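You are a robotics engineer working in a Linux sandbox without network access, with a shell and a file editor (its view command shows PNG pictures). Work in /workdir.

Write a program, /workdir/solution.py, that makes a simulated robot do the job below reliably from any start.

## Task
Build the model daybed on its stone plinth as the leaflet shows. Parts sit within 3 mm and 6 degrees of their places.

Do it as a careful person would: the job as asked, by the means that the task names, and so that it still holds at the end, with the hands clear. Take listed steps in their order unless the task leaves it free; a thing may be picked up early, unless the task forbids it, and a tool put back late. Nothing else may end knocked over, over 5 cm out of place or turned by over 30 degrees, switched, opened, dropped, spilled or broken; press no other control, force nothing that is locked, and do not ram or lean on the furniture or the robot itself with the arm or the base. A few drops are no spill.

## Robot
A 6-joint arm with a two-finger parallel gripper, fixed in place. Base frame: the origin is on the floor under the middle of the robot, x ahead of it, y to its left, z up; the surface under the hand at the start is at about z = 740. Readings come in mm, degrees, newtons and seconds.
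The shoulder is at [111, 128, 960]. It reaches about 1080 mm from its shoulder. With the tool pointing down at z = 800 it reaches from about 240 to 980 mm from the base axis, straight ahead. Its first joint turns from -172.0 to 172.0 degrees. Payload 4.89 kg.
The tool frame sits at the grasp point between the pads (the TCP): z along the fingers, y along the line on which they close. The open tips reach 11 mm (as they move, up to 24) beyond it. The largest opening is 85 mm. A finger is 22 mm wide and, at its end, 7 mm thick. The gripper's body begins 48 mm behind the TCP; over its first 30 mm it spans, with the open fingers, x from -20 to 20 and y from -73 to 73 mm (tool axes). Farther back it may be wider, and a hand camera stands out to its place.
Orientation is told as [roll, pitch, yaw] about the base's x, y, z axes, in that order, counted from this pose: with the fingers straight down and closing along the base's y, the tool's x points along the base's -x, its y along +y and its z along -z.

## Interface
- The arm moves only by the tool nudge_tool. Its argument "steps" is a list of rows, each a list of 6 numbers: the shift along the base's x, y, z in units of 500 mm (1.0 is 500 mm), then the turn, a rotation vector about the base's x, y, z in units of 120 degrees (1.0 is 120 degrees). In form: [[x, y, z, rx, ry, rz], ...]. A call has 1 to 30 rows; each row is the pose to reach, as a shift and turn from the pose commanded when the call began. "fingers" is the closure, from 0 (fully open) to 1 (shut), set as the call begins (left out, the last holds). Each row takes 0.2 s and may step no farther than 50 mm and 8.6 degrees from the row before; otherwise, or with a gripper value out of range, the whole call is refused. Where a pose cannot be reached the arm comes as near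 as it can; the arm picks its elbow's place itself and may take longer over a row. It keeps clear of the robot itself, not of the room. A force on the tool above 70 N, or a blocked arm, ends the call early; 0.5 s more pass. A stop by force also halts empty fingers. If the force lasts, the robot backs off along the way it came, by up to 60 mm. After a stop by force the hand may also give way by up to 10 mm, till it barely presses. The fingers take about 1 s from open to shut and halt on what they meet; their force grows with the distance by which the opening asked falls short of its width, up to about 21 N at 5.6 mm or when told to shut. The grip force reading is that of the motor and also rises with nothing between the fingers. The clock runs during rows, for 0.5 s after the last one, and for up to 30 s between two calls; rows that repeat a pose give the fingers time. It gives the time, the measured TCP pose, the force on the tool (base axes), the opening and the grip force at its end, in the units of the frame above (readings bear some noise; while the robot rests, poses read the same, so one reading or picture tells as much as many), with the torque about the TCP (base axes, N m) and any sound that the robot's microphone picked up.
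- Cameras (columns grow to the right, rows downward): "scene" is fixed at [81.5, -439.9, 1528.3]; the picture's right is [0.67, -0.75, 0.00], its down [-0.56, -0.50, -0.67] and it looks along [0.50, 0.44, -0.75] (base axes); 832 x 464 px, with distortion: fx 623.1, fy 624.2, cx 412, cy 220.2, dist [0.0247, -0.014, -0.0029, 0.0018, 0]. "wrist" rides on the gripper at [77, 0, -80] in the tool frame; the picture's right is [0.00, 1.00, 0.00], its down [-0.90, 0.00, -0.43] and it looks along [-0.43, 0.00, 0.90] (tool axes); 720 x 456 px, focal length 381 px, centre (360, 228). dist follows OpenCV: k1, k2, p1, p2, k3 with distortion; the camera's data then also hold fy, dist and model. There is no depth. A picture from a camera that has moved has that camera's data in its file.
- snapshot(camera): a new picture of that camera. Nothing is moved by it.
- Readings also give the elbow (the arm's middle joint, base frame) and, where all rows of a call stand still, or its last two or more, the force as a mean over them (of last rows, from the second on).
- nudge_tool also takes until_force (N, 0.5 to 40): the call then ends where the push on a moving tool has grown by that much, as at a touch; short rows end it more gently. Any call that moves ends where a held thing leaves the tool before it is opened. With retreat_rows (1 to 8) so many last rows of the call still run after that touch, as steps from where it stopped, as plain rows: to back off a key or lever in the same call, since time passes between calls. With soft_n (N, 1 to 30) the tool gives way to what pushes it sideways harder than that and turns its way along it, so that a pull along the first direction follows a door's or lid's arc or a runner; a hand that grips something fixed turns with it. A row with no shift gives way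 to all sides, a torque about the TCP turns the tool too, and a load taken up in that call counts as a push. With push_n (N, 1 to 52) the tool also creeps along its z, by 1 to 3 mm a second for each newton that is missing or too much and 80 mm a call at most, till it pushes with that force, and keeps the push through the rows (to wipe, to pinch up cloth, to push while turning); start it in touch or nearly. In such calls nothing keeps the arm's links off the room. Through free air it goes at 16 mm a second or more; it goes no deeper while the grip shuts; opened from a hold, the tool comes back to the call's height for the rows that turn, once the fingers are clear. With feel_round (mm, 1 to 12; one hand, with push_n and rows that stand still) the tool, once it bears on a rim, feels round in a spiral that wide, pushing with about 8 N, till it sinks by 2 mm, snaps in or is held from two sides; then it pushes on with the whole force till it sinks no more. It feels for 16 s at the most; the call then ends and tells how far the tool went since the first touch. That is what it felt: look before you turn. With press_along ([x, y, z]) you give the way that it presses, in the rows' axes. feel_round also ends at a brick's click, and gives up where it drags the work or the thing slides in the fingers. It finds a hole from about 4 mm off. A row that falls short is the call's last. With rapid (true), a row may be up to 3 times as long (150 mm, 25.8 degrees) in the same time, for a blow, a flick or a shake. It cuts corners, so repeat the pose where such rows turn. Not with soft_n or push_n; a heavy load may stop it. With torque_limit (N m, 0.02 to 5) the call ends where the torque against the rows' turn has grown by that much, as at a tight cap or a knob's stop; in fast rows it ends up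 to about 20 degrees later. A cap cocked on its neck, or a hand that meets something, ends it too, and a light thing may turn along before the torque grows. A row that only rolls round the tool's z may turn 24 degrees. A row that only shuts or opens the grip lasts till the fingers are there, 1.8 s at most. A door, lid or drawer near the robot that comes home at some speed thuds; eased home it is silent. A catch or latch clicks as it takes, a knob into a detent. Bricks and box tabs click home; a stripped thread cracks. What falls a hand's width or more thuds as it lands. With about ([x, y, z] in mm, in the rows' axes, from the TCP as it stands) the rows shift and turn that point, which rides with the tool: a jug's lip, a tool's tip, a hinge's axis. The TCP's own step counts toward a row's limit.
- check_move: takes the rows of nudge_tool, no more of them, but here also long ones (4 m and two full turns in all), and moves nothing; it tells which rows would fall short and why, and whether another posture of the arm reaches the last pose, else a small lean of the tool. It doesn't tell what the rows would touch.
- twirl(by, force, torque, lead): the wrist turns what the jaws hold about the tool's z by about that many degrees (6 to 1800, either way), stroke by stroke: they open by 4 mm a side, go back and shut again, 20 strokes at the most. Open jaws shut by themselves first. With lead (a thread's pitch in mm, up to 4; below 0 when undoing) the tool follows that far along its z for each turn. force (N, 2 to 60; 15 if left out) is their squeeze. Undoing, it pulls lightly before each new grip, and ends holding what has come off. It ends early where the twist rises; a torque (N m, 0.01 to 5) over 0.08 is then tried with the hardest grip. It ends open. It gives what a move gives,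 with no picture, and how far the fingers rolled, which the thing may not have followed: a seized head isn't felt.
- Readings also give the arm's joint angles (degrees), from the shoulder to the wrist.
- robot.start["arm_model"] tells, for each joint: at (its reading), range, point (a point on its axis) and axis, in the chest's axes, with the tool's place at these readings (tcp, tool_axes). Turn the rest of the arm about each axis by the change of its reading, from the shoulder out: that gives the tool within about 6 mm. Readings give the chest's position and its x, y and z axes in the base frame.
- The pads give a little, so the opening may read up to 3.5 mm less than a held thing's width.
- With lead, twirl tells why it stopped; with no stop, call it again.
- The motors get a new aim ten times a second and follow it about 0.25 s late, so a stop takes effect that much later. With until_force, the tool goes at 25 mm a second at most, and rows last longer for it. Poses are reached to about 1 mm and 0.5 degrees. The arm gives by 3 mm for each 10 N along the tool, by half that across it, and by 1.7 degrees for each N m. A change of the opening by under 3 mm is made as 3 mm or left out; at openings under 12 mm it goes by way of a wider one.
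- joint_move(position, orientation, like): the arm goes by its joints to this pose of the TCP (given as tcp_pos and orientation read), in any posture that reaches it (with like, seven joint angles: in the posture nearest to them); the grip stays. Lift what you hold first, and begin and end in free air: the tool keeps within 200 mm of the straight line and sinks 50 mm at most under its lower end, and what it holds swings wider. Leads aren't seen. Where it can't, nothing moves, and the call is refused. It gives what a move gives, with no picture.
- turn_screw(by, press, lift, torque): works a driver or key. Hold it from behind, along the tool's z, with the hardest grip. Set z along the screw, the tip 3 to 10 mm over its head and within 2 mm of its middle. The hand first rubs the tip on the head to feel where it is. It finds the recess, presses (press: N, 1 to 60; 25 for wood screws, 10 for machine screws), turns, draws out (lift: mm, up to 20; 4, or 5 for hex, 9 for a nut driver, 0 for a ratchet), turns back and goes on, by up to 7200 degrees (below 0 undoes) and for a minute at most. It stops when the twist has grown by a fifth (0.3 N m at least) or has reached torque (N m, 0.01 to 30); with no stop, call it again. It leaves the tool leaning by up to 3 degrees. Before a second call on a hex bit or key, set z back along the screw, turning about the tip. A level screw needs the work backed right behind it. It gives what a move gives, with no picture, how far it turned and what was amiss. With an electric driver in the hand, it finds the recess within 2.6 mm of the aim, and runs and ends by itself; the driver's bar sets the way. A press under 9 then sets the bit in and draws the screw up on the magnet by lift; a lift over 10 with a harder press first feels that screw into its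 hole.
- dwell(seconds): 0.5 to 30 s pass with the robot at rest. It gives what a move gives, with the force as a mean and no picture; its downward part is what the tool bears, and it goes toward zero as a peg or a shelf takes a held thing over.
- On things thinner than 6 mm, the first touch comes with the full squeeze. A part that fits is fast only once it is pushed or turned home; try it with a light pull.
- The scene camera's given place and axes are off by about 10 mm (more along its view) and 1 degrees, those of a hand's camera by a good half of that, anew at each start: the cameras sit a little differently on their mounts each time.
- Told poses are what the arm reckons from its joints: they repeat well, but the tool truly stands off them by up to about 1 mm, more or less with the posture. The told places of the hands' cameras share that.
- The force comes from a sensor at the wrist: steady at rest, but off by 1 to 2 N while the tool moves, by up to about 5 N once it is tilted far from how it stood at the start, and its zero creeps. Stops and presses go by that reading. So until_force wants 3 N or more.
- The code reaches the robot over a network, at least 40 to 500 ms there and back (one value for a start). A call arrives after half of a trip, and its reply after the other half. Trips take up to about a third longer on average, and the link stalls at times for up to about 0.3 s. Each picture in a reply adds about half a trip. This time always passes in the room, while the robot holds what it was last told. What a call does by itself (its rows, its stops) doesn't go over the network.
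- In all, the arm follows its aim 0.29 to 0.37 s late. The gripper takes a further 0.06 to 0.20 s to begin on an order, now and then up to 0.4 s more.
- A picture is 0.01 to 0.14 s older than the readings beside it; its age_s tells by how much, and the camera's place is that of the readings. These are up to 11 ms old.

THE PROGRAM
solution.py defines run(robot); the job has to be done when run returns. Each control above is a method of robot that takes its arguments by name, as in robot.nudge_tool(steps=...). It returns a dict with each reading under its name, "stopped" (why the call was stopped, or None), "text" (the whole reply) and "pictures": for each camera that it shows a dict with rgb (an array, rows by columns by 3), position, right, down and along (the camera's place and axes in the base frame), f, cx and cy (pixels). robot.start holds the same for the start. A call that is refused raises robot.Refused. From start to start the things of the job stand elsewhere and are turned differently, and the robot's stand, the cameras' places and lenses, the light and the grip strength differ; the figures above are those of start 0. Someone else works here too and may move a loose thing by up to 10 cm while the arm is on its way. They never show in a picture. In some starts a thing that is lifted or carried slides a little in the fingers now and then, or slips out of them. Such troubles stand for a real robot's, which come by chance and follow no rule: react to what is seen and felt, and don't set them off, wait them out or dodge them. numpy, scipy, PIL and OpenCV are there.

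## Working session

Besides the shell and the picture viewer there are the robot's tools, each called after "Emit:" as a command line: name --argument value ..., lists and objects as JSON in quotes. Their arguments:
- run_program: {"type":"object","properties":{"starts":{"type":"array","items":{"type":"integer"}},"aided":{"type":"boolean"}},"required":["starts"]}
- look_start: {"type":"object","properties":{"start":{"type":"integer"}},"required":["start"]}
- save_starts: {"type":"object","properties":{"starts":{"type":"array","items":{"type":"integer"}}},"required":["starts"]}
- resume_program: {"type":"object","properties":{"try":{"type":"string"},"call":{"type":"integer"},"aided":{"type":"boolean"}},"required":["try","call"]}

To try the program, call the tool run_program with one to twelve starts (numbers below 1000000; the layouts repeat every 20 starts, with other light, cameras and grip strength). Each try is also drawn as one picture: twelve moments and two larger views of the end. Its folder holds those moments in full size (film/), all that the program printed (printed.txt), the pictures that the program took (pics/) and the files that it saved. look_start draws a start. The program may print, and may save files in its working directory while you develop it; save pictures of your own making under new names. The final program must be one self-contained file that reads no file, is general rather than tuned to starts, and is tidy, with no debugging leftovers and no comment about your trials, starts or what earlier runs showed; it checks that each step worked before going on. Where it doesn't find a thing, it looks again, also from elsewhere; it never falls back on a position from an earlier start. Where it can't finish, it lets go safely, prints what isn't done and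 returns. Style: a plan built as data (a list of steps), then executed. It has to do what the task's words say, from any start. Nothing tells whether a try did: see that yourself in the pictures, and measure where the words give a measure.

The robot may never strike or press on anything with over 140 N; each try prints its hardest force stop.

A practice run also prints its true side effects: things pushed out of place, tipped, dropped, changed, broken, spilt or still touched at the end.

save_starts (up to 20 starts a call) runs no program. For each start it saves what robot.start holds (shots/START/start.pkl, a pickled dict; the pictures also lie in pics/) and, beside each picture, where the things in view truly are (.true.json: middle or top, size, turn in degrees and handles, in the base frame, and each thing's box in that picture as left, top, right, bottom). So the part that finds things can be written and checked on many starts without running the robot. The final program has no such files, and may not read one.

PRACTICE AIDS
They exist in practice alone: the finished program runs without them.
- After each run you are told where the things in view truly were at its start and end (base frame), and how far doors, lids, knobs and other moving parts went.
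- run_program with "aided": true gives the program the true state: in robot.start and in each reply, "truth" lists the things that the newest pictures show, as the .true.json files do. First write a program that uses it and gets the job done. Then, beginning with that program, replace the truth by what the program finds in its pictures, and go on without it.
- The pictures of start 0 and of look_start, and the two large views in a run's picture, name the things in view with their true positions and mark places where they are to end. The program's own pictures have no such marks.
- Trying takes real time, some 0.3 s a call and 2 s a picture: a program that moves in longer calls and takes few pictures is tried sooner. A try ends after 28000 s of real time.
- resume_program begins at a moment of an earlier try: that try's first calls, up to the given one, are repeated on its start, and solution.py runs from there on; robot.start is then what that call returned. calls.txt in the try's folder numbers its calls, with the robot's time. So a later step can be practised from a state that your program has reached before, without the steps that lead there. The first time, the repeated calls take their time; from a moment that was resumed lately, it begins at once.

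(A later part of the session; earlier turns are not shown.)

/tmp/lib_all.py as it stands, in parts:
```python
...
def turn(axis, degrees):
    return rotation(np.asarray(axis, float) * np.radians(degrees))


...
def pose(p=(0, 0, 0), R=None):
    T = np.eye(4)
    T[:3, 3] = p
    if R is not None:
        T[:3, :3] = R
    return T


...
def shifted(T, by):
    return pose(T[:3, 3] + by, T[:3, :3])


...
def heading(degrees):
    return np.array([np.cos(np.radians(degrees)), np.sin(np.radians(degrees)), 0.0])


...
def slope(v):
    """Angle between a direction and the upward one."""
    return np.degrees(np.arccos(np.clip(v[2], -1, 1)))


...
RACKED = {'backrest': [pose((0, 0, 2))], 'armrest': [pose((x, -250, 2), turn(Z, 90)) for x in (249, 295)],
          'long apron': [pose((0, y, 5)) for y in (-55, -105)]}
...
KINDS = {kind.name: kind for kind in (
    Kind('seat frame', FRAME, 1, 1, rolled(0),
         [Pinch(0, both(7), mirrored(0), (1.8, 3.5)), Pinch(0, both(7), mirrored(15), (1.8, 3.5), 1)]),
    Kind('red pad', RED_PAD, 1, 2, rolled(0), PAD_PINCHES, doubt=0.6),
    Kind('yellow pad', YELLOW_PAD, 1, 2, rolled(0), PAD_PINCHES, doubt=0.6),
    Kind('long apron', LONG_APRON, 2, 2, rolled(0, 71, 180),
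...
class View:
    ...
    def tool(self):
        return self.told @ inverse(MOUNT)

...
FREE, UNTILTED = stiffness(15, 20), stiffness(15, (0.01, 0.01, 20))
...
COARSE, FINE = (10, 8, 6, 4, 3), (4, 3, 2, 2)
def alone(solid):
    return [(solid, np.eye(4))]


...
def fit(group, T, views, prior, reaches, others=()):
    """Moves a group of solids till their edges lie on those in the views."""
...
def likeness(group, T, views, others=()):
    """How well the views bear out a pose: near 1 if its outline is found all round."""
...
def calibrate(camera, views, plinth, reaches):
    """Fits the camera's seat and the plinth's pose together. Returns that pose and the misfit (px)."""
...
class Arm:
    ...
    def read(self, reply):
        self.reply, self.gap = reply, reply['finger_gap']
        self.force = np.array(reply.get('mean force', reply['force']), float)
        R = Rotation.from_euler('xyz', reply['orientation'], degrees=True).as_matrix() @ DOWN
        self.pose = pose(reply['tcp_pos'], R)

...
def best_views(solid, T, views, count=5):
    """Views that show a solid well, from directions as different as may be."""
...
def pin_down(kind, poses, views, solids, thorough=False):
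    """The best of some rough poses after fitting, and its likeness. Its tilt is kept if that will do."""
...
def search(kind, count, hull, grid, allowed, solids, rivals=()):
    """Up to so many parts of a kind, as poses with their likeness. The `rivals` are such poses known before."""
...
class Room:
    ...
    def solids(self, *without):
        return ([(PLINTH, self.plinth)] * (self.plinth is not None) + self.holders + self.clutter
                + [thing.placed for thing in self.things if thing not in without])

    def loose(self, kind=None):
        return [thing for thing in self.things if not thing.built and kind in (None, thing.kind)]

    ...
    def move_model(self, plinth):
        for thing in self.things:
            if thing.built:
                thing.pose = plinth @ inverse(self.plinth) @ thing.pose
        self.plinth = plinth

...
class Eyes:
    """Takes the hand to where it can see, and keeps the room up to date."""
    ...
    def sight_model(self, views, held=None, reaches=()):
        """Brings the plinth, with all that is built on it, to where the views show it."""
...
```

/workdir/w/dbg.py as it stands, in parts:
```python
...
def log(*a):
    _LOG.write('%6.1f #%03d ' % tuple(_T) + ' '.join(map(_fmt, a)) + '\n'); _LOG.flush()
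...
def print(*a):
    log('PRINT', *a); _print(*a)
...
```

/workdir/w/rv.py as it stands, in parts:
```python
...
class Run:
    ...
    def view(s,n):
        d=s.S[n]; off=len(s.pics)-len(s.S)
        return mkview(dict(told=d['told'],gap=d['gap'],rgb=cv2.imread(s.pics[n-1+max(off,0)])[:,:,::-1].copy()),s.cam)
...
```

```bash
cd /workdir && cat > w/t46.py <<'E'
import glob,re,collections
D=collections.defaultdict(collections.Counter)
for f in sorted(glob.glob('/workdir/runs/0[34]*/log.txt')):
    if int(f.split('/')[-2][:3])<36: continue
    key=None
    for l in open(f):
        m=re.search(r'STEP ([a-z ]+) \(.* w(\d+) ',l)
        if m: key=(m.group(1),m.group(2))
        elif 'park' in l: key=None
        if ' took ' in l and key: D[key][float(l.split('gap')[1].split()[0])]+=1
for k,v in D.items(): print(k,sorted(v.items()))
E
python3 w/t46.py; cat > w/t47.py <<'E'
import sys; A=sys.argv[1:]; sys.argv=sys.argv[:1]
exec(open('/workdir/w/rv.py').read().split("if __name__")[0])
for name,n0 in (('048_start178',29),('048_start170',29)):
    R=Run(name); pl=R.S[n0]['plinth']; room=R.room(n0)
    cal=[R.view(n) for n in range(2,9)]; sv=[R.view(n) for n in range(12,n0)]
    for recal in (0,1):
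        if recal: calibrate(R.cam,cal+sv,pl,FINE)
        k=KINDS['long apron']
        for place in RACKED['long apron']:
            T0=room.bench@place; others=[s for s in room.solids() if s[0] is not k.solid]
            vs=best_views(k.solid,T0,sv); out=[]
            for roll in (0,-20,20):
                T=T0@pose(19.5*Z,turn(X,roll))@pose(-19.5*Z)
                T=fit(alone(k.solid),T,vs,UNTILTED,COARSE+FINE,others); out.append(round(float(likeness(alone(k.solid),T,vs,others)),2))
            T,s=pin_down(k,[T0],sv,others,True)
            print(name,recal,out,'pin_down',round(slope(T[:3,2])),round(s,2))
rng=np.random.default_rng(0); log=lambda *a:None
for name,ns in (('048_start169',(45,55,73,82,86,87,95)),('048_start164',(40,58,70,80,90,100,110,120,130,140))):
    R=Run(name)
    for n in ns:
        d=R.S[n]
        if not d['held']: continue
        v=R.view(n); out=[]
        for i in range(9):
            room=R.room(n); e=Eyes.__new__(Eyes); e.room=room
            held=min(room.loose(KINDS[d['held'][0]]),key=lambda t:np.linalg.norm(t.middle-v.tool[:3,3])); held.pose=v.tool@d['held'][1]
            if i: room.move_model(shifted(room.plinth@pose(R=turn(Z,rng.normal()*6)),heading(rng.uniform(0,360))*rng.uniform(12,70)))
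            P=room.plinth; got=[]; log=lambda *a:got.append(a)
            e.sight_model([v],held); out.append('%.2f/%.0f'%(got[0][-1],np.linalg.norm(got[0][1])))
        print(name,n,d['held'][0],*out)
E
python3 w/t47.py
```

```text
('bolster', '16') [(0.0, 1), (15.8, 2), (15.9, 6), (16.0, 49), (16.1, 28), (16.3, 1)]
('leg', '18') [(17.5, 7), (17.6, 19), (17.7, 10), (17.8, 5), (17.9, 32), (18.0, 75), (18.1, 24)]
('short apron', '18') [(17.8, 4), (17.9, 18), (18.0, 48), (18.1, 16)]
('long apron', '18') [(0.0, 1), (17.8, 4), (17.9, 19), (18.0, 70), (18.1, 16), (18.4, 2)]
('seat frame', '14') [(13.9, 26), (14.0, 21), (14.1, 12)]
('yellow pad', '37') [(0.0, 1), (36.7, 5), (36.8, 14), (36.9, 5), (37.1, 2), (37.2, 12), (37.3, 1), (37.6, 1), (38.0, 1)]
('red pad', '37') [(36.7, 4), (36.8, 16), (36.9, 7), (37.1, 3), (37.2, 11), (37.3, 1)]
('low table', '46') [(45.5, 2), (45.6, 1), (45.8, 1), (45.9, 2), (46.0, 26), (46.1, 6)]
('cushion', '36') [(35.1, 1), (35.2, 1), (35.3, 2), (35.5, 22), (35.6, 27), (35.7, 16), (35.9, 3), (36.0, 12), (36.1, 2)]
('backrest', '8') [(7.9, 7), (8.0, 22), (8.1, 11), (8.2, 1)]
('armrest', '8') [(7.9, 12), (8.0, 46), (8.1, 22), (8.2, 3)]
('bolster', '70') [(69.8, 1), (69.9, 2), (70.0, 1), (71.5, 1)]
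('low table', '70') [(70.0, 2), (70.1, 1)]
048_start178 0 [0.68, 0.51, 0.69] pin_down 20 0.69
048_start178 0 [0.79, 0.56, 0.74] pin_down 0 0.79
048_start178 1 [0.71, 0.52, 0.7] pin_down 0 0.71
048_start178 1 [0.86, 0.59, 0.79] pin_down 0 0.86
048_start170 0 [0.35, 0.27, 0.3] pin_down 0 0.35
048_start170 0 [0.34, 0.31, 0.33] pin_down 0 0.34
048_start170 1 [0.86, 0.57, 0.79] pin_down 0 0.86
048_start170 1 [0.7, 0.58, 0.62] pin_down 1 0.72
048_start169 73 long apron 0.72/0 0.19/2 -0.11/2 0.87/6 0.44/8 -0.14/2 -0.12/1 0.04/6 -0.00/2
048_start169 82 long apron 0.64/0 -0.22/1 -0.07/4 -0.10/1 0.35/8 -0.06/2 -0.10/0 0.02/17 0.03/7
048_start169 86 seat frame 0.36/1 -0.08/1 0.05/5 -0.09/1 0.10/7 0.22/9 0.04/1 -0.08/1 -0.08/0
048_start169 87 seat frame 0.24/1 -0.10/1 -0.11/1 -0.06/1 -0.07/2 0.14/8 -0.21/2 0.04/4 -0.17/0
048_start169 95 seat frame 0.29/1 -0.16/1 -0.06/1 -0.03/1 -0.04/1 0.15/7 0.28/7 -0.07/1 0.02/7
048_start164 40 leg 0.00/0 0.00/0 0.00/0 0.00/0 0.00/0 0.00/0 0.00/0 0.00/0 0.00/0
048_start164 130 cushion 1.07/0 0.03/1 -0.04/0 0.08/1 -0.04/1 -0.08/1 0.06/7 -0.06/1 -0.11/1
048_start164 140 backrest 0.60/0 0.15/2 0.06/10 0.01/1 0.01/3 -0.01/4 0.17/4 0.01/5 -0.07/1
```

```bash
cd /workdir && wc -l src/*.py && cat src/l_job.py
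```

```text
    94 src/a_head.py
   139 src/b_solid.py
   206 src/c_parts.py
   322 src/d_vision.py
   151 src/e_arm.py
   410 src/f_find.py
   144 src/g_room.py
   243 src/h_grip.py
    58 src/i_plan.py
   241 src/j_eyes.py
   325 src/k_hands.py
   173 src/l_job.py
  2506 total
class Builder:
    """Works through the plan, and deals with what goes wrong."""

    def __init__(self, robot):
        self.arm = Arm(robot)
        self.eyes = Eyes(self.arm)
        self.hands, self.room = Hands(self.eyes), self.eyes.room
        self.cleared, self.retaken, self.shoved = set(), set(), []

    def persist(self, act, *arguments):
        """Repeats an act till it says that it is done."""
        trouble = None
        for _ in range(TRIES):
            try:
                if trouble:
                    self.recover(trouble)
                trouble = None
                if act(*arguments) is not False:
                    return
            except (Trouble, self.arm.robot.Refused, ValueError, LookupError) as caught:
                print('Trying again:', caught)
                if not isinstance(caught, Trouble): log('  !CRASH', __import__('traceback').format_exc())  #DBG
                trouble = caught
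        raise Trouble(trouble or 'a part cannot be brought into a good position')

    def recover(self, trouble):
        held = self.hands.move
        self.put_back()
        if held:
            self.eyes.look_again(held.thing.middle)
        if isinstance(trouble, Moved):
            if trouble.point is None:
                self.eyes.find_model()
            else:
                self.eyes.look_again(trouble.point, trouble.suspect)

    def put_back(self):
        hands = self.hands
        if hands.move:
            hands.rise(30)
            hands.set_down(hands.source @ hands.hold, hands.move.take_gap)

    def mount(self, step):
        """One go at a step. False if it only made ready for the next go."""
        room, kin = self.room, self.arm.kin
        if not room.open_steps([step]):
            return True
        self.eyes.hunt(step.kind)
        goals, move = step.kind.twins(room.seat_of(step)), None
        inside = [thing for thing in room.loose() if near_by(step.kind.solid, goals[0], [thing.placed], 1)]
        for thing in inside:
            if thing.kind is step.kind and (room.in_place(step, thing.pose) or room.engaged(step, thing.pose)):
                thing.pose, thing.built = step.kind.nearest(goals[0], thing.pose), step
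                if step.tucked:
                    self.hands.bed_down(thing)
                return True
        if len(inside) > sum(thing.kind is step.kind for thing in inside[:1]) and self.park(self.parkings(inside)):
            return False
        things = room.loose(step.kind)
        things = [thing for thing in things if thing in inside] or list(filter(room.on_plinth, things)) or things
        if not things:
            raise Trouble(f'no {step.name} is to be seen')
        if not step.depth and room.in_place(step, things[0].pose, 6):
            goals = [shifted(goal, (goal - things[0].pose)[:3, 3] * (0.5, 0.5, 0)) for goal in goals]
        for thing in things:
            move = plan_move(kin, room, thing, goals, step.drops, limit=move.cost if move else np.inf) or move
        log('STEP', step.name, step.place, move and describe(move))  #DBG
        if (move is None or move.cost > 1.5 + 0.4 * move.drop) and self.shove_clear(step, things, goals, move):
            return False
        if move is None:
            if not self.park(self.remedies(step, things, goals)):
                raise Moved(f'there is no way to take the {step.name}', things[0].middle)
            return False
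        self.hands.take(move)
        if self.hands.clearness < 0.4 and not step.kind.soft and step not in self.retaken:
            self.retaken.add(step)
            raise Trouble(f'the {step.name} does not sit in the fingers as it should')
        self.hands.put_in(step)
        self.inspect(move.thing)
        return bool(move.thing.built)

    def shove_clear(self, step, things, goals, move):
        """Pushes a part into the clear, if it can then be taken much better; from one spot twice at most."""
        room, kin = self.room, self.arm.kin
        for thing in [move.thing] if move else things:
            earlier = sum(np.linalg.norm(spot - thing.middle) < 8 for spot in self.shoved)
            shove = earlier < 2 and plan_shove(kin, room, thing)
            if shove and plan_move(kin, room, Thing(thing.kind, shifted(thing.pose, shove[1])), goals, step.drops,
                                   [thing], move.cost - 1 if move else np.inf):
                log('  shove')  #DBG
                self.shoved.append(thing.middle)
                self.hands.shove(thing, *shove)
                return True
        return False

    def parkings(self, things):
        """Moves that put one of some things aside, the better first."""
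        for planner in (plan_parking, plan_rescue):
            moves = [planner(self.arm.kin, self.room, thing) for thing in things]
            yield from sorted(filter(None, moves), key=lambda move: move.cost)

    def remedies(self, step, things, goals):
        """Moves that might help a step on: one of its own parts laid better, or another put out of the way."""
        room, kin, later = self.room, self.arm.kin, PLAN[PLAN.index(step) + 1:]
        places = [thing.placed for thing in things] + [(step.kind.solid, goals[0])]
        others = [other for other in room.things if other not in things and other.built in (None, *later)
                  and near_by(*other.placed, places, 70)]
        ideal = [Thing(step.kind, T) for T in room.free_places(things[0], np.eye(3), 2)[::5]]
        if any(plan_move(kin, room, thing, goals, step.drops, things) for thing in ideal):
            yield from self.parkings(things)
        yield from self.parkings([other for other in others
                                  if any(plan_move(kin, room, thing, goals, step.drops, [other]) for thing in things)])
        yield from self.parkings([other for other in others if any(
            plan_parking(kin, room, thing, [other]) and not plan_parking(kin, room, thing) for thing in things)])
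        for other in sorted(others, key=lambda other: -later.index(other.built) if other.built else -len(later)):
            if (step, other) not in self.cleared:
                self.cleared.add((step, other))
                yield from self.parkings([other])

    def park(self, moves):
        """Does the first of some moves that put a thing aside. False if there is none."""
        move = next(moves, None)
        if move:
            log('  park', move.thing.kind.name, describe(move))  #DBG
            self.hands.take(move)
            self.hands.set_down(shifted(move.goal, move.drop * Z), move.leave_gap)
            self.eyes.look_again(move.thing.middle)
        return bool(move)

    def inspect(self, thing):
        """Checks that a part that was let go lies in its place; in doubt it is looked at from all sides."""
        room, group, views = self.room, alone(thing.kind.solid), [self.arm.look()]
        self.eyes.sight_model(views)
        others = near_by(*thing.placed, room.solids(thing))
        T, score = refit(group, [thing.pose], views, SEATED, others)
        log('    inspect', step_between(thing.pose, T) * (1, 1, 1, 57, 57, 57), likeness(group, thing.pose, views, others), score)  #DBG
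        if score < (FAINT if thing.kind.rail else LIKELY) or not room.in_place(thing.built, T):
            self.eyes.look_again(thing.middle, thing)
        elif score > SURE:
            thing.pose = T

    def advance(self):
        """Does the first step that is open; with none left, looks the model over. True if all is well."""
        steps = self.room.open_steps(PLAN)
        if steps:
            self.persist(self.mount, steps[0])
            return False
        self.persist(self.eyes.look_again, self.room.plinth[:3, 3])
        return not self.room.open_steps(PLAN)

    def build(self):
        try:
            for act in (self.eyes.find_plinth, self.eyes.find_bench, self.eyes.survey):
                self.persist(act)
            if not any(self.advance() for _ in range(len(PLAN) + TRIES)):
                raise Trouble('parts keep leaving their places')
        except Trouble as trouble:
            self.give_up(trouble)
        self.hands.rise(HOVER)

    def give_up(self, trouble):
        """Lets go safely and tells what is left to do."""
        try:
            self.put_back()
        except (Trouble, self.arm.robot.Refused):
            if self.hands.move:
                self.hands.sink()
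                self.hands.let_go(self.hands.move.take_gap)
        print(f'Giving up: {trouble}. Not put in:', ', '.join(step.name for step in self.room.open_steps(PLAN)))


def run(robot):
    Builder(robot).build()
```

```bash
cd /workdir && cat src/j_eyes.py
```

```text
# ---------------------------------------------------------------- doing the job

TRIES = 16
UNSEEN = Solid([box((-300, 1300), (-1200, 900), (TABLE, TABLE + 70), colour=PLAIN)]), np.eye(4)


class Moved(Trouble):
    """Something near a point, perhaps a built part that is now suspect, is not where it was believed to be."""

    def __init__(self, text, point, suspect=None):
        super().__init__(text)
        self.point, self.suspect = point, suspect


class Eyes:
    """Takes the hand to where it can see, and keeps the room up to date."""

    def __init__(self, arm):
        self.arm, self.room, self.surveys = arm, Room(None), 0
        self.directions, self.hunches, self.doubted = itertools.cycle(CLOSE_LOOKS), [], []
        self.room.clutter = [UNSEEN]

    def travel(self, goal, opening=None, load=None):
        """Goes over to a pose. The load is a held thing and its pose in the tool frame."""
        if not self.try_travel(goal, opening, load):
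            raise Trouble('there is no clear way')

    def try_travel(self, goal, opening, load=None):
        """Where there is no direct way, the hand first draws back into the open and sets its fingers there."""
        ahead = bearing((goal if self.room.plinth is None else self.room.plinth)[:3, 3])
        hub = upright(520 * heading(ahead) + (TABLE + 280) * Z, ahead)
        if self.take_route(goal, hub, opening, load):
            return True
        log('  !withdraw', self.arm.aim[:3, 3], goal[:3, 3])  #DBG
        self.take_route(hub, hub, None, load, anyhow=True)
        self.arm.follow([self.arm.aim] * 5, opening)
        return self.take_route(goal, hub, opening, load)

    def take_route(self, goal, hub, opening, load, anyhow=False):
        arm, room = self.arm, self.room
        body = [hand_skin(round(gap), 6.0) for gap in (arm.gap, arm.gap if opening is None else opening)]
        if load:
            body.append(carry(load[1], load[0].kind.solid.skin(6.0)))
        chart, body = room.chart(*(load or ())[:1]), np.vstack(body).astype(np.float32)
        path = route(arm, chart, goal, body, hub, anyhow)
        if path is None:
            return False
        if not arm.follow(path + [goal], opening):
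            log('  !travel', step_between(goal, arm.pose), arm.force, arm.reply['text'][:300])  #DBG
            raise Trouble('the arm was stopped on its way')
        arm.aim = arm.pose
        return True

    def look_at(self, point, distance, azimuth, elevation):
        """A view of a point, from about that direction; None if the hand can't get there."""
        arm, chart = self.arm, self.room.chart()
        outward = bearing(point)
        for farther, lower, swing in itertools.product((0, 50, 110), (0, 8, 16, 26), (0, 0.5, 1)):
            T = aimed(point, distance + farther, azimuth + swing * wrapped(outward - azimuth), elevation - lower)
            if (arm.kin.reaches(T[None], chart)[0] and chart.headroom([T], hand_skin(85, 6.0), 16)[0] > 16
                    and self.try_travel(T, 85)):
                return arm.look()
        return None

    def look_round(self, point, distance, directions):
        views = [self.look_at(point, distance, bearing(point) + turned, elevation) for turned, elevation in directions]
        return [view for view in views if view]

    def spot_plinth_from(self, lookouts):
        """The plinth's rough pose, from the first of some lookouts that shows it whole."""
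        for point in lookouts:
            for distance in (450, 380, 420):
                view = self.look_at(point, distance, bearing(point), 82)
                plinth, whole = spot_plinth(view) if view else (None, False)
                if plinth is None:
                    break
                point = plinth[:3, 3]
                if whole and distance != 450:
                    return plinth, view
        raise Trouble('the plinth is not to be seen')

    def find_plinth(self):
        """Finds the plinth where the scene camera is aimed, and calibrates the hand camera on it."""
        scene = self.arm.robot.start['pictures']['scene']
        aim = scene['position'] + scene['along'] * (TABLE - scene['position'][2]) / scene['along'][2]
        aim = aim - 80 * heading(bearing(aim))
        plinth, view = self.spot_plinth_from([turn(Z, swing) @ aim for swing in (0, -20, 10, -40)])
        top = plinth[:3, 3] + 16 * Z
        views = [view] + [self.look_at(top, distance, bearing(top) + turned, elevation)
                          for turned, elevation, distance in CALIBRATION]
        views = [view for view in views if view]
        self.arm.camera.seat = np.eye(4)
        plinth, misfit = calibrate(self.arm.camera, views, plinth, (20, 14, 10, 8, 4, 3, 2, 2))
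        log('plinth', plinth[:3, 3], bearing(plinth[:3, 0]), 'misfit', misfit, 'seat', self.arm.camera.seat[:3, 3])  #DBG
        if misfit > 0.6:
            raise Trouble('the pictures of the plinth disagree')
        self.room.plinth = by_veins(pose(plinth[:3, 3], turn(Z, bearing(plinth[:3, 0]))), views)

    def find_bench(self):
        """Finds the bench's holders by the rails that stand in them."""
        room, views = self.room, []
        centre = room.plinth[:3, 3]
        for swings, ahead in (((-40, 0, 30), 230), ((-75, -20, 15), 160)):
            for swing in swings:
                azimuth = bearing(centre) + swing
                views.append(self.look_at(centre + ahead * heading(azimuth), 400, azimuth, 64))
            views = [view for view in views if view]
            room.bench = locate_bench(views, centre)
            if room.bench is not None:
                break
        else:
            raise Trouble('the holders are not to be seen')
        room.holders = [(solid, room.bench) for solid in HOLDERS]
        room.clutter = [UNSEEN, (WALLS, room.bench), (OTHER_KIT, room.bench), (LEAFLET, room.bench @ pose((0, 40, 0)))]

    def survey(self):
        """Looks over the whole bench for the loose parts, each time from other angles."""
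        room = self.room
        turned, lower = ((0, 0), (35, 12), (-35, 12))[self.surveys % 3]
        self.surveys += 1
        azimuth = bearing(room.bench[:3, 1]) + turned
        views = [self.look_at(carry(room.bench, np.array([x, y, 0])), 380, azimuth, elevation - lower)
                 for x, y, elevation in SURVEY]
        views = [view for view in views if view]
        group = [(solid, np.eye(4)) for solid in HOLDERS]
        room.bench = fit(group, room.bench, views, SLIDING, FINE)
        room.holders = [(solid, room.bench) for solid in HOLDERS]
        leaflets = find_leaflets(views, room.bench) or [c for c in room.clutter if c[0] is LEAFLET]
        room.clutter = [(WALLS, room.bench), (OTHER_KIT, room.bench), *leaflets]
        corners = carry(room.bench, BENCH)
        self.take_stock(views, Grid(corners.min(0), corners.max(0), 3.0))

    def look_again(self, point, suspect=None):
        """Looks closely round a point where things may not be as believed."""
        room = self.room
        point = np.array([*point[:2], min(around(point, 20, 4.0).relief(room.solids()).mean() + 10, TABLE + 80)])
        views, built = self.look_round(point, 300, next(self.directions)), []
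        if np.linalg.norm(point - room.plinth[:3, 3]) < 170:
            self.sight_model(views)
            built = [thing for thing in room.things if thing.built and (thing is suspect or not thing.built.depth)]
        self.take_stock(views, around(point, 210, 3.0), built, suspect)

    def hunt(self, kind):
        """Looks farther afield while a part of a kind is missing. In the end a faint trace on the model will do."""
        room, self.hunches = self.room, []
        if room.missing(kind):
            self.look_again(room.plinth[:3, 3])
        if room.missing(kind):
            self.survey()
        hunches = [hunch for hunch in self.hunches if hunch[0].kind is kind]
        if room.missing(kind) and hunches:
            room.things.append(max(hunches, key=rating)[0])

    def check(self, thing, views, tolerance):
        """Corrects by some views what is believed of a thing. It takes good grounds to count a built one as loose.

        A loose one that fits but poorly is put in doubt, to be searched for anew.
        """
        room, kind = self.room, thing.kind
        solids = near_by(*thing.placed, room.solids(thing))
        T, score = pin_down(kind, kind.flips(thing.pose), views, solids, thorough=not thing.built)
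        log('  check', kind.name, thing.middle, step_between(thing.pose, T) * (1, 1, 1, 57, 57, 57), score)  #DBG
        if thing.built:
            seat = kind.nearest(room.seat_of(thing.built), thing.pose)
            seated = likeness(alone(kind.solid), seat, best_views(kind.solid, seat, views), solids)
            log('    seated', seated, step_between(seat, T) * (1, 1, 1, 57, 57, 57))  #DBG
            if room.in_place(thing.built, T, tolerance) and score > FAINT:
                thing.pose = T if score > SURE else thing.pose
                return
            if seated > max(score - 0.12, FAINT) or (score > FAINT and room.engaged(thing.built, T)):
                return
            thing.built = None
        thing.pose = room.settled(kind, T)
        if score < room.least_likeness(thing):
            room.things.remove(thing)
        elif score < clear_likeness(kind) and not room.on_plinth(thing):
            room.things.remove(thing)
            self.doubted.append((thing, score))

    def take_stock(self, views, grid, built=(), suspect=None):
        """Checks the loose things in a patch against views, then some built ones, and looks for missing ones."""
        room = self.room
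        points = grid.points(*np.indices(grid.shape))
        for things in (room.loose(), built):
            count, self.doubted = len(room.things), []
            for thing in things:
                inside = ((thing.middle > points[0, 0]) & (thing.middle < points[-1, -1]))[:2].all()
                if inside and len(best_views(*thing.placed, views)) >= 3:
                    self.check(thing, views, 2.0 if thing is suspect else 2.8)
            if things is not built or len(room.things) < count:
                self.find_missing(views, grid)
        log('  missing', [kind.name for kind in KINDS.values() if room.missing(kind)])  #DBG

    def find_missing(self, views, grid):
        """Searches a patch of the table by colour, and then the model by edges."""
        room = self.room
        hull = Hull(views, [thing.placed for thing in room.things] + [(OTHER_KIT, room.bench)])
        allowed = grid.relief(room.clutter) < TABLE + 5
        for kind in filter(room.missing, KINDS.values()):
            rivals = [(thing.pose, score) for thing, score in self.doubted if thing.kind is kind]
            for T, score in search(kind, room.missing(kind), hull, grid, allowed, room.solids(), rivals):
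                room.things.append(Thing(kind, room.settled(kind, T)))
                hull.explain(kind.solid, T)
                log('  found', kind.name, room.things[-1].middle, round(bearing(T[:3, 0])), 'tilt', round(slope(T[:3, 2])), score)  #DBG
        views = best_views(PLINTH, room.plinth, views, 4)
        for kind in filter(room.missing, KINDS.values()) if len(views) > 2 else ():
            known = [(PLINTH, room.plinth)] + [thing.placed for thing in room.things if room.on_plinth(thing)]
            T, score = comb(kind, views, known, room.plinth)
            log('  combed', kind.name, carry(T, kind.solid.middle), round(bearing(T[:3, 0])), 'tilt', round(slope(T[:3, 2])), score)  #DBG
            if score > TRACED:
                room.things.append(Thing(kind, T))
            elif score > HINTED:
                self.hunches.append((Thing(kind, T), score))

    def sight_model(self, views, held=None, reaches=()):
        """Brings the plinth, with all that is built on it, to where the views show it."""
        room = self.room
        firm = [thing for thing in room.things if thing.built and thing.built.firm]
        group = alone(PLINTH) + [(thing.kind.solid, inverse(room.plinth) @ thing.pose) for thing in firm]
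        others = near_by(PLINTH, room.plinth, [t.placed for t in room.things if t not in firm and t is not held], 70)
        others += [held.placed] if held else []
        T, score = refit(group, [fit(group, room.plinth, views, SLIDING, reaches, others)], views, SLIDING, others)
        log('    model', step_between(room.plinth, T)[:3], apart(room.plinth, T)[1], score)  #DBG
        if score < 0.3:
            return False
        room.move_model(T)
        return True

    def find_model(self):
        """Finds the plinth anew, after it was moved."""
        room = self.room
        centre = room.plinth[:3, 3]
        views = self.look_round(centre, 380, ((-40, 80), (40, 80)))
        if not self.sight_model(views):
            plinth, _ = self.spot_plinth_from([centre, turn(Z, -15) @ centre])
            room.move_model(min((plinth, plinth @ pose(R=turn(Z, 180))), key=lambda T: apart(T, room.plinth)[1]))
            views = self.look_round(plinth[:3, 3], 300, ((-40, 80), (40, 80)))
            if not self.sight_model(views, reaches=(20, 14, 10)):
                raise Trouble('the plinth is not to be seen')
```

```bash
cd /workdir && cat src/k_hands.py
```

```text
# Offsets along and across a part by which the way into its seat is felt for, one go after another.
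NUDGES = [(0, 0), (0, 0), (-2, 0), (2, 0), (0, -1.2), (0, 1.2)]


class Hands:
    """Takes things, puts them in and pushes them, checking each act."""

    def __init__(self, eyes):
        self.eyes, self.arm, self.room = eyes, eyes.arm, eyes.room
        self.move, self.source, self.clearness = None, None, 0.0
        self.hold, self.seen = None, None

    def rise(self, height, opening=None, way=Z):
        arm = self.arm
        start = shifted(arm.aim, min(height, 14) * way)
        return arm.follow(straight(arm.aim, start, 7) + straight(start, shifted(arm.aim, height * way), 30), opening)

    def trim(self, wanted):
        """Takes out what the joints' friction left of a move, arriving from above."""
        arm = self.arm
        aim = stepped(arm.aim, step_between(arm.pose, wanted))
        arm.follow(straight(arm.aim, shifted(aim, 3 * Z)) + [aim, aim])

    def lower(self, target, free, force=5.0):
        """Goes down to a pose, feeling its way for the last bit. Returns how far short it ends."""
        arm, way = self.arm, way_out(target)
        above = shifted(target, min(free, (arm.pose - target)[:3, 3] @ way) * way)
        if apart(arm.pose, above)[0] > 1 and not arm.line(above, 25, rest=1):
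            raise Moved('the hand was stopped on its way down', target[:3, 3])
        if np.linalg.norm(np.cross((above - arm.pose)[:3, 3], way)) > 0.9:
            self.trim(above)
        return self.press(target, force)

    def press(self, target, force):
        """Goes on down as far as a pose, or till it bears. Returns how far short that is, with the arm's give."""
        arm, way = self.arm, way_out(target)
        before = arm.force
        arm.line(shifted(arm.aim, (target - arm.pose)[:3, 3] @ way * way), 3.0, until_force=force)
        return (arm.pose - target)[:3, 3] @ way + GIVE * max((arm.force - before) @ way - 1.5, 0)

    def confirm(self, thing):
        """Checks from above that a thing is where it was believed to be, and refines its pose."""
        room, kind, views = self.room, thing.kind, [self.arm.look()]
        others = near_by(*thing.placed, room.solids(thing))
        starts = [thing.pose] if kind.rail else kind.flips(thing.pose)
        T, score = refit(alone(kind.solid), starts, views, SLIDING, others)
        distance, angle = apart(T, thing.pose)
        log('    confirm', step_between(thing.pose, T)[:3], angle, score)  #DBG
        if score < room.least_likeness(thing):
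            raise Moved(f'the {kind.name} is not where it was', thing.middle)
        thing.pose = T
        if distance > 3 or angle > 5:
            raise Trouble(f'the {kind.name} lies a little differently')

    def take(self, move):
        """Takes a thing. A grip that fails counts as a worse one from then on."""
        arm, thing, grip = self.arm, move.thing, move.grip
        way = way_out(thing.pose @ grip.tool)
        self.eyes.travel(shifted(thing.pose @ grip.tool, HOVER * way), move.take_gap)
        self.confirm(thing)
        grip.cost += 1
        target = thing.pose @ grip.tool
        tips = (carry(target, hand_skin(move.take_gap)) @ way).min()
        short = self.lower(target, (carry(thing.pose, thing.kind.solid.corners) @ way).max() - tips + 5)
        if short > 3:
            self.rise(HOVER, way=way)
            raise Moved(f'the fingers met something over the {thing.kind.name}', thing.middle)
        if arm.reply['stopped']:
            arm.line(shifted(arm.aim, 1.5 * way))
        arm.follow([arm.aim] * 2, 0)
        error = step_between(np.eye(4), inverse(arm.pose) @ target)
        log('    took', 'short', short, 'error', error[:3], 'gap', arm.gap, 'force', arm.force)  #DBG
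        self.move, self.source, thing.built = move, arm.pose, None
        self.hold = self.seen = stepped(np.eye(4), error * (1, 0, 1, 0, 1, 0)) @ inverse(grip.tool)
        self.check_hold()
        grip.cost -= 1
        self.rise(HOVER)
        self.check_hold()
        self.clearness = 0.6
        self.clearness = self.sight_held(arm.look(), 0.0)

    def check_hold(self):
        """What has turned in the fingers is laid down where it is, and like what has fallen it must be found anew."""
        arm, move = self.arm, self.move
        if not move.grip.holds(arm.gap):
            lifted, opening = apart(arm.pose, self.source)[0] > 5, max(move.take_gap, arm.gap + 6)
            if lifted and arm.gap > 4:
                self.sink()
            thing, self.move = move.thing, None
            thing.pose = arm.pose @ self.hold
            point = thing.middle
            log('  !lost', thing.kind.name, point, 'goal', move.goal[:3, 3], 'gap', arm.gap)  #DBG
            if np.linalg.norm((thing.pose - move.goal)[:2, 3]) < 15:
                thing.pose = move.goal
            else:
                self.room.things.remove(thing)
            if arm.gap > 4 or not lifted:
                arm.follow([arm.aim] * 2, opening)
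            self.rise(HOVER, opening, way_out(arm.pose))
            raise Moved(f'the {thing.kind.name} is not in the fingers', point)

    def sight_held(self, view, doubt=0.06):
        """Measures how the held thing sits between the pads.

        It may sink and tip there at any time. As the background can mislead, a change has to fit the
        better the greater it is, and any other shift is only believed if it fits better by the `doubt`.
        Of a rail held by its faces, the pose `seen` goes into the `hold` only as far as it is clearly tipped.
        """
        thing, grip, kind = self.move.thing, self.move.grip, self.move.thing.kind
        thing.pose = view.tool @ self.hold
        if kind.soft or grip.edgy:
            return 0.0
        view, closing, doubt = view.crowded(), view.tool[:3, 1], doubt + kind.doubt
        level = unit(np.cross(closing, -Z))
        tips = pose(carry(view.tool, tip_reach(grip.width) * Z), np.array([level, closing, np.cross(level, closing)]).T)
        group = [(kind.solid, inverse(tips) @ view.tool @ self.seen)]
        others = near_by(BODY, view.tool, self.room.solids(thing), 60)
        axes = np.kron(np.eye(2), tips[:3, :3])
        sinking, shifting = (axes @ stiffness(*spread) @ axes.T for spread in (
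            ((0.03, 0.03, 2), (0.02, 3, 0.02)), ((1.5, 0.5, 1.5), (0.4, 3, 0.4))))
        before = likeness(group, tips, [view], others)
        T, score = refit(group, [tips], [view], sinking, others)
        if score < self.clearness - 0.15:
            starts = [tips @ pose(sunk * Z, turn(Y, tipped)) for sunk in (0, 3, 7) for tipped in (0, -6, 6, -15, 15)]
            T, score = refit(group, starts, [view], sinking, others)
        starts = [T @ pose(by * X) for by in ((0, -4, 4, -8, 8) if kind.solid.radius > 50 else (0,))]
        other, other_score = refit(group, starts, [view], shifting, others)
        if other_score > score + doubt:
            T, score = other, other_score
        log('    held', step_between(np.eye(4), inverse(tips) @ T) * (1, 1, 1, 57, 57, 57), before, score, other_score)  #DBG
        if score > max(before + doubt / 4 + 0.015 * max(sum(apart(tips, T)) - 2, 0), LIKELY):
            self.seen = inverse(view.tool) @ T @ group[0][1]
        if not kind.rail or grip.width > 10:
            self.hold = self.seen
        elif apart(self.hold, self.seen)[1] > 3:
            pivot = pose(tip_reach(grip.width) * Z)
            self.hold = pivot @ pose(R=(self.seen @ inverse(self.hold))[:3, :3]) @ inverse(pivot) @ self.hold
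        thing.pose = view.tool @ self.hold
        return max(score, before)

    def carry_to(self, goal):
        """Brings the held thing to a pose."""
        try:
            self.eyes.travel(goal @ inverse(self.hold), load=(self.move.thing, self.hold))
        finally:
            self.check_hold()

    def let_go(self, opening, height=HOVER):
        arm, thing = self.arm, self.move.thing
        thing.pose, self.move = arm.pose @ self.hold, None
        arm.follow([arm.aim] * 2, opening)
        self.rise(height, way=way_out(arm.pose))

    def set_down(self, goal, opening):
        """Stands the held thing on what is under this pose."""
        way = way_out(goal @ inverse(self.hold))
        self.carry_to(shifted(goal, HOVER * way))
        self.sight_held(self.arm.look())
        self.lower(shifted(goal @ inverse(self.hold), -2 * way), 20, force=4.0)
        log('    set down', (self.arm.pose @ self.hold - goal)[:3, 3], self.arm.force)  #DBG
        self.let_go(opening)

    def sink(self):
        """Lowers the held thing on to whatever is under it, as far as the hand has room."""
        arm = self.arm
        hand = np.vstack([hand_skin(round(gap), 6.0) for gap in (arm.gap, self.move.take_gap)])
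        free = self.room.chart(self.move.thing).headroom([arm.pose], hand, 6)[0]
        self.press(shifted(arm.pose, -max(free - 3, 0) * way_out(arm.pose)), 4.0)

    def line_up(self, seat, height, tolerance):
        """Brings the held thing to a height over its seat, by what the camera shows of both."""
        arm, thing = self.arm, self.move.thing
        corners = thing.kind.solid.corners
        for _ in range(4):
            view = arm.look()
            thing.pose = view.tool @ self.hold
            if not thing.kind.rail:
                self.sight_held(view)
            if not self.eyes.sight_model([view], thing):
                raise Moved('the plinth is not where it was', None)
            wanted = shifted(self.room.plinth @ seat, height * Z)
            miss = (carry(wanted, corners) - carry(arm.pose @ self.hold, corners))[corners[:, 2] < 18]
            log('    miss', np.abs(miss).max(0))  #DBG
            if np.linalg.norm(miss[:, :2], axis=1).max() < tolerance:
                break
            if apart(wanted @ inverse(self.hold), self.move.goal @ self.move.grip.tool)[1] > 20:
                raise Trouble(f'the {thing.kind.name} has turned too far in the fingers')
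            self.trim(wanted @ inverse(self.hold))
            self.check_hold()

    def approach(self, step, seat):
        """Brings the held thing over its seat. A rail is first looked at beside the model, against the table."""
        room, thing, seat = self.room, self.move.thing, shifted(seat, step.detour * Y)
        goal = room.plinth @ seat
        clear = -room.close_up(goal[:3, 3], thing).headroom([goal], thing.kind.solid.skin(3.0), 6)[0]
        high = max(clear + 14, step.depth + 14, 24)
        if thing.kind.rail:
            self.carry_to(shifted(goal, high * Z + 35 * np.sign(seat[:3, 3] @ seat[:3, 1]) * goal[:3, 1]))
            self.sight_held(self.arm.look())
        self.carry_to(shifted(goal, high * Z))
        self.line_up(seat, high, 2.0)

    def try_seat(self, step, seat, beyond, nudge):
        """One go at lowering the held thing to a pose, or a little beyond it. Returns how far short it ends."""
        arm, room = self.arm, self.room
        low = max(step.depth + 4 + 3 * step.kind.rail - (seat[2, 3] - step.place[2]), 4)
        above = room.plinth @ shifted(seat, (0, step.detour, low)) @ inverse(self.hold)
        arm.line(above, 4.0, rest=1, until_force=6)
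        self.check_hold()
        if arm.pose[2, 3] > above[2, 3] + 2:
            log('    in: blocked', arm.pose[2, 3] - above[2, 3])  #DBG
            return low + arm.pose[2, 3] - above[2, 3]
        self.line_up(seat, low, 0.6)
        if any(nudge):
            arm.line(shifted(arm.aim, (room.plinth @ seat)[:3, :2] @ nudge), until_force=4)
        target = shifted(room.plinth @ seat @ inverse(self.hold), -beyond * Z)
        short = self.press(target, 9.0 if step.firm else 4.0) - beyond
        log('    in', 'short', short, 'force', arm.force, 'at', step_between(room.plinth @ seat, arm.pose @ self.hold) * (1, 1, 1, 57, 57, 57))  #DBG
        self.check_hold()
        return short

    def enter(self, step, seat, beyond):
        """Lowers the held thing to a pose in the plinth's frame, feeling for the way in if it must."""
        for attempt, nudge in enumerate(NUDGES if step.depth else NUDGES[:2]):
            short = self.try_seat(step, seat, beyond, nudge)
            if short < step.slack:
                return short
            self.rise(max(step.depth + 8 - self.move.drop - short, 8))
            if not step.kind.rail:
                self.sight_held(self.arm.look())
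            elif attempt % 2:
                self.approach(step, shifted(seat, -self.move.drop * Z))
        raise Moved(f'the {step.name} does not go in', self.move.goal[:3, 3])

    def slide(self, way):
        """Moves the held thing along till it meets something."""
        self.arm.line(shifted(self.arm.aim, way), 0.8, until_force=3.5)
        log('    slid', (inverse(self.room.plinth) @ self.arm.pose @ self.hold)[:3, 3], self.arm.force, bool(self.arm.reply['stopped']))  #DBG
        self.check_hold()

    def tuck_in(self, step, seat):
        """Dips the held pad's far end into the frame and up against it, so that the other end clears the rim."""
        arm, half = self.arm, step.kind.solid.high[0]
        held_at = inverse(self.hold)[0, 3]
        lead = -np.copysign(1, held_at)
        end = pose(lead * half * X)
        tipped = end @ pose(R=turn(Y, lead * np.degrees(4.8 / (half + abs(held_at))))) @ inverse(end)
        self.enter(step, shifted(seat @ pose((-2.5 * lead, 0, 1)) @ tipped, -step.aside * Y), 0.0)
        self.slide(4.5 * lead * (self.room.plinth @ seat)[:3, 0])
        if step.aside:
            arm.line(arm.aim @ self.hold @ inverse(tipped) @ inverse(self.hold), 2.0, rest=1, until_force=5)
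            self.slide(1.6 * step.aside * self.room.plinth[:3, 1])

    def put_in(self, step):
        """Lowers the held thing into its seat and lets go."""
        room, move = self.room, self.move
        thing, seat = move.thing, inverse(room.plinth) @ move.goal
        self.approach(step, seat)
        spot = np.zeros(3) if step.kind.rail else carry(inverse(self.hold), tip_reach(12) * Z)
        if step.tucked:
            self.tuck_in(step, seat)
            unsure = False
        else:
            short = self.enter(step, shifted(seat, move.drop * Z), 0.0 if move.drop else 3.0)
            unsure = step.depth and (short > 1.5 or step.kind.rail)
        self.let_go(move.leave_gap, 25 if unsure else HOVER)
        thing.pose, thing.built = room.plinth @ seat, step
        if unsure:
            self.press_home(thing, carry(thing.pose, spot))
        if step.tucked:
            self.bed_down(thing)

    def feel(self, thing, spot):
        """Presses on a part with the shut finger tips, and stays. Returns how much too high it stands there."""
        tool = shifted(self.arm.aim, spot - carry(self.arm.aim, tip_reach(12) * Z))
        top = around(spot, 6, 1.0).relief([thing.placed]).max()
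        tool = shifted(tool, (top - carry(tool, hand_skin(0))[:, 2].min()) * Z)
        self.arm.line(shifted(tool, 20 * Z), rest=5, opening=0)
        short = self.lower(shifted(tool, -3 * Z), 12, force=7.0) - 3
        log('    pressed', short, self.arm.force)  #DBG
        return short

    def press_home(self, thing, spot):
        high = self.feel(thing, spot)
        self.rise(HOVER)
        if high > 3:
            raise Moved(f'the {thing.kind.name} stands proud', thing.middle, thing)

    def bed_down(self, thing):
        """Feels a pad over both outer crossbars; pressed farther out, it would tip up.

        One that rides on a rim is rubbed inward and to both sides, till it drops in.
        """
        arm, (lengthwise, across) = self.arm, thing.pose[:3, :2].T
        for outward in (-lengthwise, lengthwise):
            spot = thing.middle + BAR_X * outward
            tools = np.array([upright(spot + HOVER * Z, bearing(outward) + turned) for turned in (0, 90, -90)])
            self.eyes.travel(tools[arm.kin.reaches(tools, self.room.chart()).argmax()], 0)
            for size in (3, 4, 5):
                if self.feel(thing, spot) < 1.9:
                    self.rise(HOVER)
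                    break
                pressed = shifted(arm.aim, -2 * Z)
                for inward, aside in ((0, 0), (1, 0), (1, -1), (1, 1)):
                    arm.line(shifted(pressed, size * (aside * across - inward * outward)), 1.0, rest=1)
                    log('    rub', (arm.pose - pressed)[:3, 3], arm.force)  #DBG
                self.rise(20)
            else:
                self.press_home(thing, spot)

    def shove(self, thing, start, way, opening, drags):
        arm = self.arm
        self.eyes.travel(shifted(start, HOVER * Z), opening)
        if self.lower(shifted(start, -2 * drags * Z), 22, force=4.0) < 2.5 + 2 * drags:
            if drags:
                arm.line(shifted(arm.aim, -2 * Z))
            log('    shoving', (arm.pose - start)[:3, 3], arm.force)  #DBG
            arm.line(shifted(arm.aim, way + 3 * (not drags) * unit(way)), 5.0, until_force=10)
            log('    shoved', (arm.pose - start)[:3, 3], arm.force)  #DBG
            arm.line(shifted(arm.aim, 4 * (Z if drags else -unit(way))))
            thing.pose = shifted(thing.pose, way)
        self.rise(HOVER)
        self.eyes.look_again(thing.middle)
```

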